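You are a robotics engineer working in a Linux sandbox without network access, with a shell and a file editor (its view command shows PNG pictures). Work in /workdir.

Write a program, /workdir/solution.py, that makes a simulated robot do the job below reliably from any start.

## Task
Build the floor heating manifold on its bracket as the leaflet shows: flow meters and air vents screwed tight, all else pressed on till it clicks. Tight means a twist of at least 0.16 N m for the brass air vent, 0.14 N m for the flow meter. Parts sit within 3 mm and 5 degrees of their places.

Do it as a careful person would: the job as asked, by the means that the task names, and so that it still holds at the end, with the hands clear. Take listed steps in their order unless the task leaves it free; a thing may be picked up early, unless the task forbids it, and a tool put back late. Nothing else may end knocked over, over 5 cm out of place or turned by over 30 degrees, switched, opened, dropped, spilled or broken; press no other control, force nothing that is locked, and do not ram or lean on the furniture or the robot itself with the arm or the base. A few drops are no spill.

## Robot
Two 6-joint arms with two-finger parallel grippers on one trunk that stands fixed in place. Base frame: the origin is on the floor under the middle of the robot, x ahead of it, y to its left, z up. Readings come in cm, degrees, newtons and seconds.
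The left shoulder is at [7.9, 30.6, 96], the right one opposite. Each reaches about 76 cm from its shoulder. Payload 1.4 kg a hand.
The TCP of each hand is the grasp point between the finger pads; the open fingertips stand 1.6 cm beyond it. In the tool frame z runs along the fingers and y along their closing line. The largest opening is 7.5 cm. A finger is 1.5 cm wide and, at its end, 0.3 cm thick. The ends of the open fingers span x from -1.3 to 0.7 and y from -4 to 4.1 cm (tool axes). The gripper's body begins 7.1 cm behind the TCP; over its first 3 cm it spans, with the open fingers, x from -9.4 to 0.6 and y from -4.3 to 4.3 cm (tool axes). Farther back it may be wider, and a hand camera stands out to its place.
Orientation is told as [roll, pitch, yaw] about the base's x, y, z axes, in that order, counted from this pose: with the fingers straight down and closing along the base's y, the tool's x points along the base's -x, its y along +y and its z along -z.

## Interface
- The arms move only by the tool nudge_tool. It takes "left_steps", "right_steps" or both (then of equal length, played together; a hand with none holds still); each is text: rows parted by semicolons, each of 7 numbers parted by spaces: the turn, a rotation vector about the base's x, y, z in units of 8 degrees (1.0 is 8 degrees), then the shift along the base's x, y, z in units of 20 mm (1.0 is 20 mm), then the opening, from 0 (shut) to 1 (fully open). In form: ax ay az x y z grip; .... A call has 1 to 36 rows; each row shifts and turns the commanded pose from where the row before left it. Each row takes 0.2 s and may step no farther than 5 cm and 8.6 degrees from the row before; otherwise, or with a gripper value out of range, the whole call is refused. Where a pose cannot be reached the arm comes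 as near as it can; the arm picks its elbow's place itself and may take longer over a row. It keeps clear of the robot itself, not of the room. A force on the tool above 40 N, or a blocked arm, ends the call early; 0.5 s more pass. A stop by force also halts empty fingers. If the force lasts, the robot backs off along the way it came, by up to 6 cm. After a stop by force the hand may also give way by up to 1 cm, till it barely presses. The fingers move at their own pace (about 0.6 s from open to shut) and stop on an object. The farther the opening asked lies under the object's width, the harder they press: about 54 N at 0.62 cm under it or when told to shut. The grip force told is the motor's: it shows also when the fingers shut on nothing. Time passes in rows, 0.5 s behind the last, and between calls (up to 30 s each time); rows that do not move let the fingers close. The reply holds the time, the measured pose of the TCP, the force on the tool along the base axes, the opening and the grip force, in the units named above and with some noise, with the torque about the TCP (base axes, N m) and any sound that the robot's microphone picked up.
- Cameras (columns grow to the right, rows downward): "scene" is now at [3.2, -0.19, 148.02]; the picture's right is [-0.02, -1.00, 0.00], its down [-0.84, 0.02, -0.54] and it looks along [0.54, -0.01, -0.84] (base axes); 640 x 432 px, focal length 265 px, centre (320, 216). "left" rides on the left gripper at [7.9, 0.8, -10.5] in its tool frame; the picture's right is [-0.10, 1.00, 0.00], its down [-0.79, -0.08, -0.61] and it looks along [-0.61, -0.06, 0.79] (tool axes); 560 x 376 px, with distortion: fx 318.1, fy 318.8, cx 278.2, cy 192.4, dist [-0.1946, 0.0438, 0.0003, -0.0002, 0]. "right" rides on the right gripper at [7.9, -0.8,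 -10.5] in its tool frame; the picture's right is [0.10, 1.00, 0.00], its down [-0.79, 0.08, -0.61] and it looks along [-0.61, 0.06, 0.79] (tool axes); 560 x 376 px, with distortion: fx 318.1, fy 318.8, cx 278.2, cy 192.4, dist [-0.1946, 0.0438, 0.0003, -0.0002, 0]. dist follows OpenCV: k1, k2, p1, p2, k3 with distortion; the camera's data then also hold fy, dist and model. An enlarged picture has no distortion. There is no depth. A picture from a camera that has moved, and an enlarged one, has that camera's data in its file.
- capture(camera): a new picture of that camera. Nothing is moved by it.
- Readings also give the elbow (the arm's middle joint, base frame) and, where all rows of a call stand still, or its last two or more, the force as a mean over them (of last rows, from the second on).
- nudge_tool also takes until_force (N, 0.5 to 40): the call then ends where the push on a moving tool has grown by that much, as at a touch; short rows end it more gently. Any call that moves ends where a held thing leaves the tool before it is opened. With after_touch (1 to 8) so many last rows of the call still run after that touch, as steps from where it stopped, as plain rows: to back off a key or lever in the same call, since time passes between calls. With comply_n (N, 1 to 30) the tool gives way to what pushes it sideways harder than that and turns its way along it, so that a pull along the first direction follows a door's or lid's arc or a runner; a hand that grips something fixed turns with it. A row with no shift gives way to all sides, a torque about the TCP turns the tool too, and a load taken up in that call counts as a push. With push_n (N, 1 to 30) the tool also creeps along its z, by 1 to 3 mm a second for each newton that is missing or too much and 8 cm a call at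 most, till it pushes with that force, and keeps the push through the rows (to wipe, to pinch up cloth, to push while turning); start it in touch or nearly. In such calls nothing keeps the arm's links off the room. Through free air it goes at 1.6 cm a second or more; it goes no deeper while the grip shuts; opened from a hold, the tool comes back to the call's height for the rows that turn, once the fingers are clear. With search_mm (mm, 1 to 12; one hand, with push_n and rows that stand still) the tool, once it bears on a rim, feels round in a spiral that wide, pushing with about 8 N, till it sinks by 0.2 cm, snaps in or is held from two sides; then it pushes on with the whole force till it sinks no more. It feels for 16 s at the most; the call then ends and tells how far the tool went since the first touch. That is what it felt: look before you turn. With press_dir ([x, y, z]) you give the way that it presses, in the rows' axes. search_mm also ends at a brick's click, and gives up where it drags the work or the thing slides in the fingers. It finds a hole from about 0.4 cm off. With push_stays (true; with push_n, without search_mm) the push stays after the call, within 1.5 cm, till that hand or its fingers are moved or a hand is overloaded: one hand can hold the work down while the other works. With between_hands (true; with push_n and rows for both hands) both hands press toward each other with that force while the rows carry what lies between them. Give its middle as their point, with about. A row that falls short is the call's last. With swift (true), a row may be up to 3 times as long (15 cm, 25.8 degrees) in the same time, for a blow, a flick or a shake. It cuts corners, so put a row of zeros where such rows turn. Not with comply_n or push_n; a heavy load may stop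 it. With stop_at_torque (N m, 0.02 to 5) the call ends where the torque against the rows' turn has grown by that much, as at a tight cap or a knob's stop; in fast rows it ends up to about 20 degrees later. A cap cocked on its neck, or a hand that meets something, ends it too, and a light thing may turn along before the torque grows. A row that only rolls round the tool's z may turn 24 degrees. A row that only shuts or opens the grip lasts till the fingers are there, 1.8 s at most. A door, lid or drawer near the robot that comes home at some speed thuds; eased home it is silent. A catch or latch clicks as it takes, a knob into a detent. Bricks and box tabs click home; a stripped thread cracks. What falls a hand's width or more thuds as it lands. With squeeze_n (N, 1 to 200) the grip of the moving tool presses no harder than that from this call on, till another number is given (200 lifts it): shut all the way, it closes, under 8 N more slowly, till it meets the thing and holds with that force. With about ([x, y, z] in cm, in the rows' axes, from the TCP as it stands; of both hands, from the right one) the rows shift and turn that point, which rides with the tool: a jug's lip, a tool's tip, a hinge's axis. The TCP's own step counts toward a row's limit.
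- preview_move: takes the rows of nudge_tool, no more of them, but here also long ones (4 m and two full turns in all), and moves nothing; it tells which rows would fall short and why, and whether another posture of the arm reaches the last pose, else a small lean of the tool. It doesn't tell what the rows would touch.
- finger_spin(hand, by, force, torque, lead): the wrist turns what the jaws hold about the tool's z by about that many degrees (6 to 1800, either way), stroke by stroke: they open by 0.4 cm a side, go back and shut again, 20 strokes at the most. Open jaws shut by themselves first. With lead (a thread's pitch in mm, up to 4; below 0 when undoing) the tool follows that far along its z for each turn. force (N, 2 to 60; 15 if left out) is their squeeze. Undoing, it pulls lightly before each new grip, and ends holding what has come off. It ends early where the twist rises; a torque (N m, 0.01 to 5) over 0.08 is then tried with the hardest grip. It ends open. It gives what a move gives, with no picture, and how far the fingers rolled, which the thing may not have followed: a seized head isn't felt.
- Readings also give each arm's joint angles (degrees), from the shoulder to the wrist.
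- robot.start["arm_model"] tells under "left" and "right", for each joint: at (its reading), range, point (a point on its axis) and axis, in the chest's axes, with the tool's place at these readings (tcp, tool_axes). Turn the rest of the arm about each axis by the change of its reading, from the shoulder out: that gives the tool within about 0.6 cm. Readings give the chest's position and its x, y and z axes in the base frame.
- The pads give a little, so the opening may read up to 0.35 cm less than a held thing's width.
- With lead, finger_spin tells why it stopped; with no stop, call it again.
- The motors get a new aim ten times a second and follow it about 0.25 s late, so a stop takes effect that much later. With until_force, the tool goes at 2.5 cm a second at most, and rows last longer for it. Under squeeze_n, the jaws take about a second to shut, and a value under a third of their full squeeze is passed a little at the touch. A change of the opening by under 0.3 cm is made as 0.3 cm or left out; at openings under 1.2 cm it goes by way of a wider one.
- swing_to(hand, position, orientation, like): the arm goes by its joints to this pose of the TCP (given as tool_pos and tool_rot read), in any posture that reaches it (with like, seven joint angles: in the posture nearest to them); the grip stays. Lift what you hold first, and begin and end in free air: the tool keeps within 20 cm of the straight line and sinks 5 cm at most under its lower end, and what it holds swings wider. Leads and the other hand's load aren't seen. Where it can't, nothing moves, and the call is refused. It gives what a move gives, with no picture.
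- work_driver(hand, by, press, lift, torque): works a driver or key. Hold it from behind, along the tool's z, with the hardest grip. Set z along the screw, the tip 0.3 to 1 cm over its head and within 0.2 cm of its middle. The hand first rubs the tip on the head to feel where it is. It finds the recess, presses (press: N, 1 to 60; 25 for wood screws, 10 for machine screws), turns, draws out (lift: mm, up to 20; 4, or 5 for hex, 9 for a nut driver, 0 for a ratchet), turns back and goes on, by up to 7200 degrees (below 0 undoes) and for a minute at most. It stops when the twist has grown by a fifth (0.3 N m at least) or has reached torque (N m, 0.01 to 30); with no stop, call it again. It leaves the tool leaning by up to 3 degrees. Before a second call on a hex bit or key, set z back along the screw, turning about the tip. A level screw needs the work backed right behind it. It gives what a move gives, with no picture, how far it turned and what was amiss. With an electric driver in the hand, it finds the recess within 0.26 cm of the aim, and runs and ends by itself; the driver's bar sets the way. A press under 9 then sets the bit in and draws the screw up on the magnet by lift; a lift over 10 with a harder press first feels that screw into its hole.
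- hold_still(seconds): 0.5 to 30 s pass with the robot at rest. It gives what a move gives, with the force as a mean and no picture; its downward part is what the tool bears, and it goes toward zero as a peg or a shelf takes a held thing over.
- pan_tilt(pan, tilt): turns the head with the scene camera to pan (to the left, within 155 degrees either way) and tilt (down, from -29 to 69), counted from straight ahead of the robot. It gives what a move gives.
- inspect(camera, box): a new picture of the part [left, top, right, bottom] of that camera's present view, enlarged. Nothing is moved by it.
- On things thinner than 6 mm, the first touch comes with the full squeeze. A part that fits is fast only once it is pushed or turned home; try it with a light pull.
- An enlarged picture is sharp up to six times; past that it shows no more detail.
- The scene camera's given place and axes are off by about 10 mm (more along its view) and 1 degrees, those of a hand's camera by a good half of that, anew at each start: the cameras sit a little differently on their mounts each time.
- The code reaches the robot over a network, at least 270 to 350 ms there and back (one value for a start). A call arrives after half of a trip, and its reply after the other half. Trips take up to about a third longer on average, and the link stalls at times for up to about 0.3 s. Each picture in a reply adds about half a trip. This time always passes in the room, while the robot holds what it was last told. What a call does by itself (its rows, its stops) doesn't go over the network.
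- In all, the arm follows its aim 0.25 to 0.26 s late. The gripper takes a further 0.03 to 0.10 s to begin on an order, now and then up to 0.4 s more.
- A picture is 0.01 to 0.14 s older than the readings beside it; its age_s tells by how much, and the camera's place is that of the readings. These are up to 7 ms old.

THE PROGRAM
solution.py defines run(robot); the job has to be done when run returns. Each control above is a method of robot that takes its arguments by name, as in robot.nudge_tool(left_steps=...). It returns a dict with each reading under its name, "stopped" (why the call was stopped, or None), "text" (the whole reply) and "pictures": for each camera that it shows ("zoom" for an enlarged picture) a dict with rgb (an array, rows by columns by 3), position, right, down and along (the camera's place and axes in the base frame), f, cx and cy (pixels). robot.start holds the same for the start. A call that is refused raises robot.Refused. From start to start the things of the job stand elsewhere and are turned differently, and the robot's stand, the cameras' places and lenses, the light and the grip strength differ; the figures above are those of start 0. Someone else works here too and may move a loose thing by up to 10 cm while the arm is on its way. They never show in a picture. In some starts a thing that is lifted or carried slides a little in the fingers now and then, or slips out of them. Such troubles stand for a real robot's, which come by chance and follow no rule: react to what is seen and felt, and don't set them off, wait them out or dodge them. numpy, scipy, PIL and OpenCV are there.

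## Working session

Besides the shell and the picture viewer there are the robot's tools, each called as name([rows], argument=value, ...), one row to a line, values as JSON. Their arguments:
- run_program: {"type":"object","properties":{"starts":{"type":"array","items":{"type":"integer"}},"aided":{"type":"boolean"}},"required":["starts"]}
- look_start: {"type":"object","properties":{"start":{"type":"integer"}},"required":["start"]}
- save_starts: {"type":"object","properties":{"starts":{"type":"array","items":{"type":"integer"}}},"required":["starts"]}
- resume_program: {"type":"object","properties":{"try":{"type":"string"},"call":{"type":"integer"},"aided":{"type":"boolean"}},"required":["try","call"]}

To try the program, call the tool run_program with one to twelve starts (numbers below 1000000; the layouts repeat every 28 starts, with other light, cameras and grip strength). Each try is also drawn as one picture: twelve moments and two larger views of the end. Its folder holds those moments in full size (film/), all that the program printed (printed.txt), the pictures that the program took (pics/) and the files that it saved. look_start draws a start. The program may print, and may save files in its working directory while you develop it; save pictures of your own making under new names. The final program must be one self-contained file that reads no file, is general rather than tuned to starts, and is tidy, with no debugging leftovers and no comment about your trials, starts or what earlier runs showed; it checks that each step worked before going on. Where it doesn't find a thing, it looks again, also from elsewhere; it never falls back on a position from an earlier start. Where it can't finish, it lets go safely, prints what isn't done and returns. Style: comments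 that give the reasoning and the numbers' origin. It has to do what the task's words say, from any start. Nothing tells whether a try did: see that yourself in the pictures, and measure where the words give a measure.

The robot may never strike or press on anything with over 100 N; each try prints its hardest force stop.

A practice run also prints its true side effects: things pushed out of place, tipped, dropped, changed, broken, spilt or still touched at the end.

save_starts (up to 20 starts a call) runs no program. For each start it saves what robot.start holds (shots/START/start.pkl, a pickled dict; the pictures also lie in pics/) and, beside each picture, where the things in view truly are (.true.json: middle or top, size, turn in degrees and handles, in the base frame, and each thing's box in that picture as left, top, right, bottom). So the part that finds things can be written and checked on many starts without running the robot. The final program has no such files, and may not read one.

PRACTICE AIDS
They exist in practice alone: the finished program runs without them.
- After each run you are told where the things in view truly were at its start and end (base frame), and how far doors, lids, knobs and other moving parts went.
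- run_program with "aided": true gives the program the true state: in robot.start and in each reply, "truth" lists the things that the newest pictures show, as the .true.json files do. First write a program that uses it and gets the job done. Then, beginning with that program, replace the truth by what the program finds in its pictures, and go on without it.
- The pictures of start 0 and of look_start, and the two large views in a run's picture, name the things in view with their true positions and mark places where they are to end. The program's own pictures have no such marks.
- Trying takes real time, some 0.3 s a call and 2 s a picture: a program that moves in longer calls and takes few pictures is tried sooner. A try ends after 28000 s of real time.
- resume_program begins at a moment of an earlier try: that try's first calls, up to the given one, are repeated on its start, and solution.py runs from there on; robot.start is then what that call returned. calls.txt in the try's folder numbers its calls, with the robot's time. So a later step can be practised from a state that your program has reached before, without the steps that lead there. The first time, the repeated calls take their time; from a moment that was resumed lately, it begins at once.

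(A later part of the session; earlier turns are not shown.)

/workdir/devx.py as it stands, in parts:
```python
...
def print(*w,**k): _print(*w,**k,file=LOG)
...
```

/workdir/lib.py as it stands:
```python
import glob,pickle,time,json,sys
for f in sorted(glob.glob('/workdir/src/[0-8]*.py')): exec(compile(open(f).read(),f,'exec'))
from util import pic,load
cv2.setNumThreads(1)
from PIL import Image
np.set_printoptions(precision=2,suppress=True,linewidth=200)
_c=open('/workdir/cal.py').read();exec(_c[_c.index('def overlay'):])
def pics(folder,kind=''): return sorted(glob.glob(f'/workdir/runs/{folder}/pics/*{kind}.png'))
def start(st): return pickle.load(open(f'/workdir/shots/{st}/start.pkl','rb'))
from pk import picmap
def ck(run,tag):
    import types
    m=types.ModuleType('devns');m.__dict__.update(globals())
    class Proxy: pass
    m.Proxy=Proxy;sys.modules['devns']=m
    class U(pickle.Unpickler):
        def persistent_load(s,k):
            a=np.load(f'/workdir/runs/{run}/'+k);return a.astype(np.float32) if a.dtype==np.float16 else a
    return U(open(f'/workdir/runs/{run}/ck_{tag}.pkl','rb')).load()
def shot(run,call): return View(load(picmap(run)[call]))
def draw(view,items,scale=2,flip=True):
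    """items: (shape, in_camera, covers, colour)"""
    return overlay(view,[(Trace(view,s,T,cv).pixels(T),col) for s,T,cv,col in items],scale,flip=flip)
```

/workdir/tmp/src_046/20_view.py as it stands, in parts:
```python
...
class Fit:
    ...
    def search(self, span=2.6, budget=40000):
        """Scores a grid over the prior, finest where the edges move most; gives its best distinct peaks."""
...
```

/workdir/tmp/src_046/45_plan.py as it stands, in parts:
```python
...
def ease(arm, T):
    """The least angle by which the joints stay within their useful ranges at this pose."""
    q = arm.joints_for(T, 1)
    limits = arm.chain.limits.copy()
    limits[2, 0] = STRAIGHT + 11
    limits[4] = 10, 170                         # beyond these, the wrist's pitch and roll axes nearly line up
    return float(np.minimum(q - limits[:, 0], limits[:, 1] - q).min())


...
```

```bash
cd /workdir; cat runs/055_start73/log.txt | sed -E 's/  +/ /g; s/\[ /[/g' | cut -c1-170
```

```text
to 65 reply t 544.3 q-aim [-0.15 0.61 -0.18 0.2 0.07 0.03] read [57.2 -4.13 91.12] aim [57.16 -3.95 91.63]
 q-aim [-0.2 0.5 0.2 -0.1 0. -0.1] model [54.71 -4.22 92.41] true [54.85 -4.26 92.33] [0.1 0.1 0. ]
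 q-aim [-0.2 0.4 0.3 -0.1 0. -0.1] model [54.7 -4.22 92.41] true [54.84 -4.26 92.33] [0.1 0. 0. ]
 q-aim [-0.2 0.4 0.3 -0.1 0. -0.1] model [54.7 -4.23 92.42] true [54.85 -4.26 92.34] [0.1 0.1 0.1]
 q-aim [-0.2 0.4 0.3 -0.1 0. -0.1] model [54.7 -4.23 92.42] true [54.84 -4.26 92.34] [0.1 0.1 0. ]
 q-aim [-0.2 0.4 0.3 -0.1 0. -0.1] model [54.7 -4.23 92.42] true [54.84 -4.26 92.34] [0.1 0.1 0.1]
to 50 reply t 549.6 q-aim [0.04 -0.24 0.43 -1.5 1.11 1.14] read [60.73 -3.79 91.99] aim [60.3 -3.82 91.64]
 q-aim [-0.1 -0.1 -0.1 -1.3 0.9 0.9] model [58.33 -4.05 93.55] true [58.41 -3.81 93.83] [0.4 -0.4 -0.1]
 q-aim [-0.1 -0.1 0.3 -1.1 0.9 0.9] model [58.16 -4.12 93.24] true [58.15 -3.98 93.28] [0.3 0.1 0.1]
 q-aim [-0.1 -0.1 0.3 -1.1 0.9 0.9] model [58.15 -4.14 93.22] true [58.15 -3.98 93.26] [0.2 0.2 0.1]
 q-aim [-0.1 -0.1 0.3 -1.1 0.9 0.9] model [58.15 -4.14 93.22] true [58.14 -3.98 93.25] [0.2 0.2 0.1]
 q-aim [-0.1 -0.1 0.3 -1.1 0.9 0.9] model [58.14 -4.13 93.21] true [58.17 -3.99 93.25] [0.2 0.3 0.1]
to 34 reply t 554.6 q-aim [0.01 0.24 -0.02 -1.31 1.16 1.23] read [62.9 -3.7 91.76] aim [62.41 -3.72 91.66]
 q-aim [-0. 1.1 -0.5 0.3 0.9 1.1] model [59.93 -4.23 92.14] true None None
 q-aim [-0.1 0.9 -0.9 0.6 0.9 1. ] model [59.93 -4.25 92.54] true None None
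 q-aim [-0.1 0.9 -0.8 0.5 0.9 1. ] model [59.96 -4.24 92.55] true [59.98 -4.01 93.77] [1.3 -2.2 0.1]
 q-aim [-0.1 0.7 -0.4 -0.7 0.4 1. ] model [60.18 -3.95 92.72] true [59.59 -4.09 92.44] [0.2 0.3 0.1]
 q-aim [-0.1 0.7 -0.4 -0.7 0.4 1. ] model [60.16 -3.95 92.67] true [59.54 -4.08 92.35] [0.2 0.4 0.1]
to 50 reply t 560.4 q-aim [-0.16 0.6 -0.42 1.22 -0.09 0.34] read [60.07 -4.09 91.05] aim [60.3 -3.82 91.64]
 q-aim [-0.2 -0.2 0.2 -0.7 -0.1 0.3] model [58.01 -4.05 93.18] true None None
 q-aim [-0.2 0.1 0.3 -0.8 -0.1 0.3] model [58.03 -4.05 92.86] true None None
 q-aim [-0.2 0.1 0.3 -0.6 -0.1 0.3] model [57.98 -4.06 92.84] true [57.36 -4.58 91.52] [-0.8 1.6 0. ]
 q-aim [-0.2 0.1 0. -0.7 -0.1 0.3] model [58.06 -4.04 93.05] true [58.1 -4.14 93. ] [0.2 0.2 -0.1]
 q-aim [-0.2 0.1 0.1 -0.7 -0.1 0.3] model [58.06 -4.04 93.05] true [58.12 -4.12 93.03] [0.2 0.3 -0.1]
to 42 reply t 565.7 q-aim [0.01 0.12 -0.44 -0.72 0.44 0.78] read [61.85 -3.62 91.99] aim [61.48 -3.76 91.65]
 q-aim [-0.1 0.1 -0.3 -0.9 0.3 0.7] model [59.34 -3.88 93.39] true [59.16 -3.74 93.46] [0.3 -0.2 0.2]
 q-aim [-0.1 0.2 -0.5 -0.6 0.3 0.8] model [59.28 -3.92 93.22] true [59.03 -3.82 93.19] [0.2 0. 0.2]
 q-aim [-0.1 0.3 -0.5 -0.6 0.3 0.8] model [59.28 -3.92 93.21] true [59.03 -3.82 93.18] [0.3 0. 0.2]
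 q-aim [-0.1 0.3 -0.5 -0.6 0.3 0.8] model [59.28 -3.92 93.2 ] true [59.02 -3.82 93.17] [0.2 0. 0.1]
 q-aim [-0.1 0.3 -0.5 -0.6 0.3 0.8] model [59.28 -3.93 93.2 ] true [59.03 -3.83 93.16] [0.2 0. 0.2]
to 34 reply t 571.2 q-aim [-0.01 0.6 -0.26 -0.56 0.77 1.13] read [62.68 -3.73 91.36] aim [62.41 -3.72 91.66]
 q-aim [-0. 0.6 -0.2 -0. 0.6 1. ] model [59.95 -4.12 92.56] true [60.16 -3.72 94.2 ] [1.6 -2.8 0. ]
 q-aim [-0. 0.8 -0.7 -0.1 0.6 1.1] model [60.08 -4. 92.68] true [59.6 -4.08 92.68] [0.3 -0.1 0.1]
 q-aim [-0. 0.6 -0.1 -0.6 0.4 1. ] model [60.07 -3.97 92.6 ] true [59.46 -4.09 92.25] [0.2 0.3 0.1]
 q-aim [-0. 0.6 -0.1 -0.6 0.4 1. ] model [60.07 -3.97 92.6 ] true [59.45 -4.1 92.25] [0.2 0.3 0.1]
 q-aim [-0. 0.6 -0.1 -0.6 0.4 1. ] model [60.07 -3.98 92.6 ] true [59.45 -4.1 92.25] [0.2 0.3 0.1]
to 26 reply t 576.5 q-aim [-0.08 0.08 0.44 -0.88 0.64 1.04] read [63.25 -3.76 91.52] aim [62.99 -3.68 91.67]
 q-aim [-0.1 0.8 0.1 0.3 0.5 1. ] model [60.34 -4.29 91.97] true None None
 q-aim [-0.1 0.3 0.3 -0. 0.6 1. ] model [60.44 -4.24 92.52] true None None
 q-aim [-0.1 0.4 0.2 -0.4 0.3 0.9] model [60.54 -4.1 92.59] true [59.78 -4.29 93.77] [1.5 -2.3 0.1]
 q-aim [-0. 0.5 -0.2 -1.3 -0.5 0.9] model [60.77 -3.62 92.94] true [59.27 -4.16 92.5 ] [0.4 0.1 0.2]
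 q-aim [-0. 0.5 0. -1.2 -0.5 1. ] model [60.71 -3.64 92.72] true [59.06 -4.27 92.06] [0.3 0.3 0.3]
to 50 reply t 581.8 q-aim [-0.22 0.37 0.2 1.36 -0.19 0.04] read [59.87 -4.27 90.86] aim [60.3 -3.82 91.64]
 q-aim [-0.2 -0.4 0.9 -0.8 -0.2 0. ] model [57.9 -4.16 93.03] true None None
 q-aim [-0.2 -0.4 0.8 -1.8 -0.1 -0. ] model [58.18 -4.01 93.25] true None None
 q-aim [-0.2 -0.4 0.8 -1.7 -0.1 -0. ] model [58.19 -4. 93.31] true None None
 q-aim [-0.2 -0.1 0.8 -1.5 -0.2 -0. ] model [58.09 -4.06 92.89] true None None
 q-aim [-0.2 -0.2 1. -1.1 -0.1 -0. ] model [57.94 -4.15 92.78] true None None
```

```bash
cd /workdir; cat t10.py; cat ed.py
```

```text
from lib import *
import os
N={'flow meter':'flow meter','brass air vent':'air vent','red thermometer':'red thermometer','blue thermometer':'blue thermometer','white valve head':'valve head','red locking collar':'collar'}
def world(st):
    class RB: start=start(st)
    c=Job(RB);S=RB.start
    tr=json.load(open(f'shots/{st}/pics/000_scene.true.json'))['things']
    m,T=pickle.load(open(f'tmp/br{st}.pkl','rb'))[0]
    x=min((47.5,52.5),key=lambda v:abs(v-T[0,3]));y=min((-6.5,-1.5),key=lambda v:abs(v-T[1,3]))
    b=Thing('bracket',flat([x,y,74]));b.fixed=True
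    c.things=[b]+[Thing(N[t['name']],flat(t['centre'][:2]+[74+KIT[N[t['name']]][1]]),True) for t in tr if t['name'] in N]
    c.things+=[Thing(t['name'].split()[0]+' bar',flat(t['centre'][:2]+[76.6],t['yaw']+90)@pose([0,-.75,0]),True) for t in tr if t['name'].endswith(' bar')]
    bars=c.named('blue bar')+c.named('red bar')
    c.things.append(Thing('rest', flat([*(bars[0].pose + bars[1].pose)[:2, 3] / 2, TABLE], yaw_of(bars[0].pose))))
    v=[t for t in tr if 'vent' in t['name']]
    if len(v)==2:
        yaw=v[0]['yaw']+90;c.things.append(Thing('block',flat([*(np.array(v[0]['centre'])+v[1]['centre'])[:2]/2,74],yaw)@pose([-.25,0,0])))
    c.steps=steps(b.pose)
    spots=lattice(*map(np.arange,*REACH))+TABLE*UP
    bare=np.array([p[0]>33 and p[1]>-50 and p[1]<50 and room(p[None]+.3*UP,c.things)>1 for p in spots])
    c.bare,c.leeway=spots[bare],cKDTree(spots[~bare]).query(spots[bare])[0]
    return c,T
def job(st):
    c,T=world(st);out=['%d %s %s:'%(st,T[:2,3].round(),c.things[0].pose[:2,3])];t0=time.time()
    for name,where,seat in c.steps:
        p=c.plan(c.named(name),seat) if c.named(name) else None
        s=name[0]+name.split()[-1][0]
        if not c.named(name): s+='?'
        elif p: s+='%s%.0f/%d'%(p.arm.side[0].upper(),p.merit*100,p.tilt);c.things.remove(p.thing)
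        else: s+='---';c.things.remove(c.named(name)[0])
        th=Thing(name,seat);th.fixed=True
        if name in THREADED:
            k=c.best_stroke(th,lifted(seat,.26),p.arm if p else None);s+='(%d|%s%d/%d)'%(p.set_azimuth-p.end_azimuth if p else 0,k.arm.side[0].upper(),k.first-k.last,k.tilt)
        c.things.append(th);out.append(s)
    return ' '.join(out)+' %.0fs'%(time.time()-t0)
if __name__=='__main__':
    from multiprocessing import Pool
    with Pool(2) as p:
        for r in p.imap(job,map(int,sys.argv[1:])): print(r,flush=True)
def sub(path, old, new):
    path='/workdir/src/'+path;s=open(path).read(); assert s.count(old)==1,(path,old,s.count(old)); open(path,'w').write(s.replace(old,new))
def between(path, a, b, new):
    path='/workdir/src/'+path;s=open(path).read(); i=s.index(a); j=s.index(b,i+1) if b else len(s); open(path,'w').write(s[:i]+new+s[j:])
```

```bash
cd /workdir; ls shots | tr '\n' ' '; python t10.py 0 1 2 3 4 5 6 7 8 9 10 11 12 13 14 15 16 17 | cut -c1-260; cp -r src tmp/src_051; sed -i 's/limits\[2, 0\] = STRAIGHT + 11/limits[2, 0] = STRAIGHT + 19/' src/45_plan.py; python t10.py 0 1 2 3 4 5 6 7 8 9 10 11 12 13 14 15 16 17 | cut -c1-260
```

```text
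0 1 10 11 12 13 14 15 16 17 2 3 4 5 6 7 8 9 
Still running in the background as job /tmp/bash_jobs.1000/48c3c87070d8 (pid 8843).
```

```bash
cd /workdir; ls /tmp/bash_jobs.1000/48c3c87070d8; cat /tmp/bash_jobs.1000/48c3c87070d8/stdout; cat /tmp/bash_jobs.1000/48c3c87070d8/stderr; ps aux | grep t10 | head; grep -n "STRAIGHT + " src/45_plan.py; ls -d tmp/src_051
```

```text
pid
stderr
stdout
waiter
0 1 10 11 12 13 14 15 16 17 2 3 4 5 6 7 8 9 0 [53. -6.] [52.5 -6.5]: bbL116/40 rbL80/55 fmR105/55(75|R82/55) fmR88/50(75|R90/50) fmR85/45(75|R105/60) avR107/50(75|R105/70) avR105/45(90|R120/45) ccR57/50 ccR110/45 ccR112/45 vhR69/50 vhR69/50 vhR69/50 rtR76/55 btR107/50 64s
1 [51. -7.] [52.5 -6.5]: bbL116/40 rbL80/55 fmR100/55(75|R82/55) fmR88/50(75|R90/50) fmR85/45(75|R105/60) avR104/45(75|R105/70) avR109/50(97|R120/45) ccR57/50 ccR110/45 ccR112/45 vhR69/50 vhR69/50 vhR69/50 rtR76/55 btR107/50 63s
2 [52. -1.] [52.5 -1.5]: bbL119/40 rbL98/50 fmR86/55(52|L97/60) fmR107/55(75|R82/55) fmR82/45(67|R112/65) avR109/50(75|R112/70) avR103/45(82|R120/45) ccL108/45 ccR60/45 ccR110/45 vhR69/50 vhR69/50 vhR69/50 rtR7/60 btR103/50 65s
3 [48. -7.] [47.5 -6.5]: bbL119/40 rbL103/45 fmR93/40(75|R105/50) fmR96/35(67|R105/45) fmR106/30(75|R120/60) avR107/45(82|R120/35) avR109/45(97|R120/45) ccL112/45 ccR116/40 ccR116/40 vhL69/50 vhR69/50 vhR69/50 rtR102/50 btR107/50 68s
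4 [53. -1.] [52.5 -1.5]: bbL119/40 rbL98/50 fmR86/55(52|L97/60) fmR80/55(75|R90/60) fmR82/45(67|R112/65) avR103/45(75|R112/70) avR109/50(90|R120/45) ccL108/45 ccR60/45 ccR110/45 vhR69/50 vhR69/50 vhR69/50 rtR7/60 btR103/50 62s
5 [53. -1.] [52.5 -1.5]: bbL119/40 rbL98/50 fmR87/55(52|L97/60) fmR83/55(75|R90/60) fmR82/45(67|R112/65) avR105/50(75|R112/70) avR109/50(90|R120/45) ccL108/45 ccR62/45 ccR110/45 vhR69/50 vhR69/50 vhR69/50 rtR7/60 btR103/50 61s
6 [53. -0.] [52.5 -1.5]: bbL119/40 rbL98/50 fmR87/55(52|L97/60) fmR107/55(75|R90/60) fmR82/45(67|R112/65) avR110/50(75|R112/70) avR105/45(82|R120/45) ccL108/45 ccR61/45 ccR110/45 vhR69/50 vhR69/50 vhR69/50 rtR7/60 btR103/50 64s
7 [54. -5.] [52.5 -6.5]: bbL117/40 rbL80/55 fmR107/55(75|R82/55) fmR80/45(75|R90/50) fmR87/45(75|R105/60) avR110/50(75|R105/70) avR108/45(90|R120/45) ccR57/50 ccR110/45 ccR106/40 vhR69/50 vhR69/50 vhR69/50 rtR76/55 btR107/50 65s
8 [50. -1.] [47.5 -1.5]: bbL119/40 rbL111/45 fmR87/50(75|L112/50) fmR87/45(75|R105/50) fmR100/35(75|R120/60) avR109/50(82|R120/40) avR105/45(90|R120/45) ccL117/40 ccL32/50 cc--- vhR69/50 vhR69/50 vhR69/50 rtR76/50 btR107/50 73s
9 [52. -3.] [52.5 -1.5]: bbL119/40 rbL98/50 fmR86/55(52|L97/60) fmR107/55(75|R90/60) fmR82/45(67|R112/65) avR105/45(75|R112/70) avR109/45(82|R120/45) ccL108/45 ccR60/45 ccR110/45 vhR69/50 vhR69/50 vhR69/50 rtR7/60 btR103/50 65s
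10 [54. -1.] [52.5 -1.5]: bbL119/40 rbL98/50 fmR87/55(52|L97/60) fmR82/55(75|R90/60) fmR80/45(67|R112/65) avR105/45(75|R112/70) avR107/50(90|R120/45) ccL108/45 ccR61/45 ccR83/45 vhR69/50 vhR69/50 vhR69/50 rtR7/60 btR103/50 62s
11 [46. -6.] [47.5 -6.5]: bbL118/40 rbL103/45 fmR95/40(75|R105/50) fmR96/35(67|R105/45) fmR89/40(75|R120/60) avR109/50(82|R120/35) avR106/45(97|R120/45) ccL112/45 ccR117/40 ccR116/40 vhR69/50 vhR69/50 vhR69/50 rtR102/50 btR107/50 68s
12 [54. -1.] [52.5 -1.5]: bbL119/40 rbL98/50 fmR87/55(52|L97/60) fmR82/55(75|R90/60) fmR82/45(67|R112/65) avR105/45(75|R112/70) avR108/45(82|R120/45) ccL108/45 ccR61/45 ccR110/45 vhR69/50 vhR69/50 vhR69/50 rtR7/60 btR103/50 60s
13 [54. -5.] [52.5 -6.5]: bbL115/40 rbL79/55 fmR107/55(75|R82/55) fmR80/45(75|R90/50) fmR87/45(75|R105/60) avR109/50(75|R105/70) avR106/45(90|R120/45) ccR57/50 ccR110/45 ccR112/45 vhR69/50 vhR69/50 vhR69/50 rtR76/55 btR107/50 61s
14 [54. -1.] [52.5 -1.5]: bbL119/40 rbL98/50 fmR92/65(75|L97/60) fmR81/55(75|R90/60) fmR82/45(67|R112/65) avR109/50(75|R112/70) avR108/45(82|R120/45) ccL108/45 ccR61/45 ccR110/45 vhR69/50 vhR69/50 vhR69/50 rtR7/60 btR103/50 58s
15 [55. -0.] [52.5 -1.5]: bbL119/40 rbL98/50 fmR87/55(52|L97/60) fmR107/55(75|R90/60) fmR82/45(67|R112/65) avR110/50(75|R112/70) avR107/45(82|R120/45) ccL108/45 ccR61/45 ccR110/45 vhR69/50 vhR69/50 vhR68/55 rtR7/60 btR103/50 58s
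16 [52. -0.] [52.5 -1.5]: bbL119/40 rbL98/50 fmR100/65(75|L97/60) fmR83/55(75|R90/60) fmR82/45(67|R112/65) avR109/50(75|R112/70) avR107/45(82|R120/45) ccL108/45 ccR61/45 ccR110/45 vhR69/50 vhR69/50 vhR69/50 rtR7/60 btR103/50 57s
17 [50. -3.] [52.5 -1.5]: bbL117/40 rbL98/50 fmR87/55(52|L97/60) fmR107/55(75|R90/60) fmR82/45(67|R112/65) avR105/45(75|R112/70) avR109/50(112|R120/45) ccL108/45 ccR62/45 ccR110/45 vhR69/50 vhR69/50 vhR69/50 rtL42/55 btR103/50 58s
agent     8992  0.0  0.0   4320  2664 ?        S    12:15   0:00 grep t10
119:    limits[2, 0] = STRAIGHT + 19
tmp/src_051
```

```bash
cd /workdir; grep -h "plan .*red thermometer" runs/047_start*/log.txt runs/051_start*/log.txt | sed -E 's/\(2.25.*4.0\)//; s/  +/ /g' | cut -c1-100 | awk '{$1="";$2="";print}' | sort | tail -42; python - <<'E'
import glob,re,collections
C=collections.defaultdict(list)
for f in glob.glob('runs/047_start*/log.txt')+glob.glob('runs/051_start*/log.txt'):
    name=None
    for l in open(f):
        m=re.search(r'plan [\d.]+ \w+ ([a-z ]+) \[.*\) (\d+) ',l)
        if m: name,tilt=m.group(1),int(m.group(2))
        m=re.search(r'push (\d+) .*\] \[(.*)\] (heard.*)',l)
        if m: C[name].append((int(m.group(1)),round(-float(m.group(2).split()[-1])*-1),tilt))
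for k,v in C.items(): print(k,len(v),'cmd',min(x[0] for x in v),max(x[0] for x in v),'tilts',collections.Counter(x[2] for x in v))
E
```

```text
  plan 0.16 right red thermometer [ 52.69 -26.79] 0.0 55 -7.5 30.0 30.0
  plan 0.17 right red thermometer [ 51.39 -28.22] 0.0 55 -7.5 30.0 30.0
  plan 0.2 left red thermometer [ 51.71 -23.47] 0.0 55 -52.5 -15.0 -75.0
  plan 0.36 right red thermometer [ 52.38 -31.09] 0.0 55 15.0 7.5 7.5
  plan 0.41 left red thermometer [ 49.55 -25.29] 0.0 55 -45.0 -15.0 -75.0
  plan 0.41 right red thermometer [ 55.48 -30.28] 0.0 55 7.5 7.5 7.5
  plan 0.76 right red thermometer [ 56.1 -24.98] 0.0 50 30.0 22.5 15.0
  plan 0.88 right red thermometer [ 47.25 -35.33] 0.0 50 15.0 15.0 0.0
  plan 0.91 right red thermometer [ 56.39 -29.76] 0.0 55 15.0 7.5 0.0
  plan 0.92 right red thermometer [ 46.61 -34.15] 0.0 50 -37.5 15.0 0.0
  plan 0.92 right red thermometer [ 55.47 -22.13] 0.0 50 30.0 0.0 -7.5
  plan 0.94 left red thermometer [63.74 9.82] 1.42 55 -15.0 -15.0 -75.0
  plan 0.95 left red thermometer [63.78 9.83] 2.0 80 -37.5 -37.5 -82.5
  plan 0.95 left red thermometer [63.8 9.83] 3.08 80 -37.5 -37.5 -82.5
  plan 0.96 left red thermometer [53.82 9.95] 0.0 80 -60.0 -52.5 -82.5
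  plan 0.96 left red thermometer [53.82 9.95] 0.0 80 -60.0 -52.5 -82.5
  plan 0.97 right red thermometer [ 54.96 -27.36] 0.0 50 -22.5 7.5 -7.5
  plan 0.97 right red thermometer [ 55.95 -24.01] 0.0 50 30.0 0.0 -7.5
  plan 1.0 right red thermometer [ 56.08 -27.63] 0.0 50 0.0 0.0 -7.5
  plan 1.0 right red thermometer [ 56.13 -27.63] 0.0 50 0.0 0.0 -7.5
  plan 1.02 left red thermometer [53.41 10.16] 0.0 55 -15.0 -15.0 -67.5
  plan 1.03 left red thermometer [53.49 8.88] 0.0 75 -7.5 -52.5 -82.5
  plan 1.05 left red thermometer [51.47 11.1 ] 0.0 55 -67.5 -30.0 -75.0
  plan 1.07 right red thermometer [ 53.41 -24.22] 0.0 50 30.0 7.5 -7.5
  plan 1.07 right red thermometer [ 54.24 -26.48] 0.0 50 -7.5 7.5 -7.5
  plan 1.08 right red thermometer [ 53.16 -28.87] 0.0 50 -15.0 0.0 -7.5
  plan 1.08 right red thermometer [ 53.71 -20. ] 0.0 50 37.5 7.5 -7.5
  plan 1.08 right red thermometer [ 55.45 -22.82] 0.0 50 37.5 7.5 -7.5
  plan 1.09 right red thermometer [ 47.22 -25.36] 0.0 45 22.5 15.0 0.0
  plan 1.1 left red thermometer [52.02 9.69] 0.0 55 -15.0 -15.0 -75.0
  plan 1.13 left red thermometer [52.59 12.99] 0.0 55 -15.0 -15.0 -75.0
  plan 1.13 left red thermometer [53.03 11.69] 0.0 55 -15.0 -15.0 -67.5
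  plan 1.15 left red thermometer [51.31 11.67] 0.0 50 -37.5 -30.0 -60.0
  plan 1.18 left red thermometer [54.23 11.1 ] 0.0 45 -37.5 -22.5 -60.0
blue bar 24 cmd 15 35 tilts Counter({40: 24})
red bar 24 cmd 15 35 tilts Counter({50: 21, 55: 3})
collar 63 cmd 5 35 tilts Counter({45: 45, 50: 13, 40: 4, 60: 1})
valve head 63 cmd 15 25 tilts Counter({50: 43, 55: 19, 85: 1})
red thermometer 21 cmd 20 30 tilts Counter({55: 13, 50: 4, 45: 2, 80: 1, 75: 1})
blue thermometer 21 cmd 15 30 tilts Counter({50: 18, 45: 3})
```

```bash
sleep 150; cat /tmp/bash_jobs.1000/48c3c87070d8/stdout | tail -n +19 | cut -c1-250
```

```text
(no output)
```

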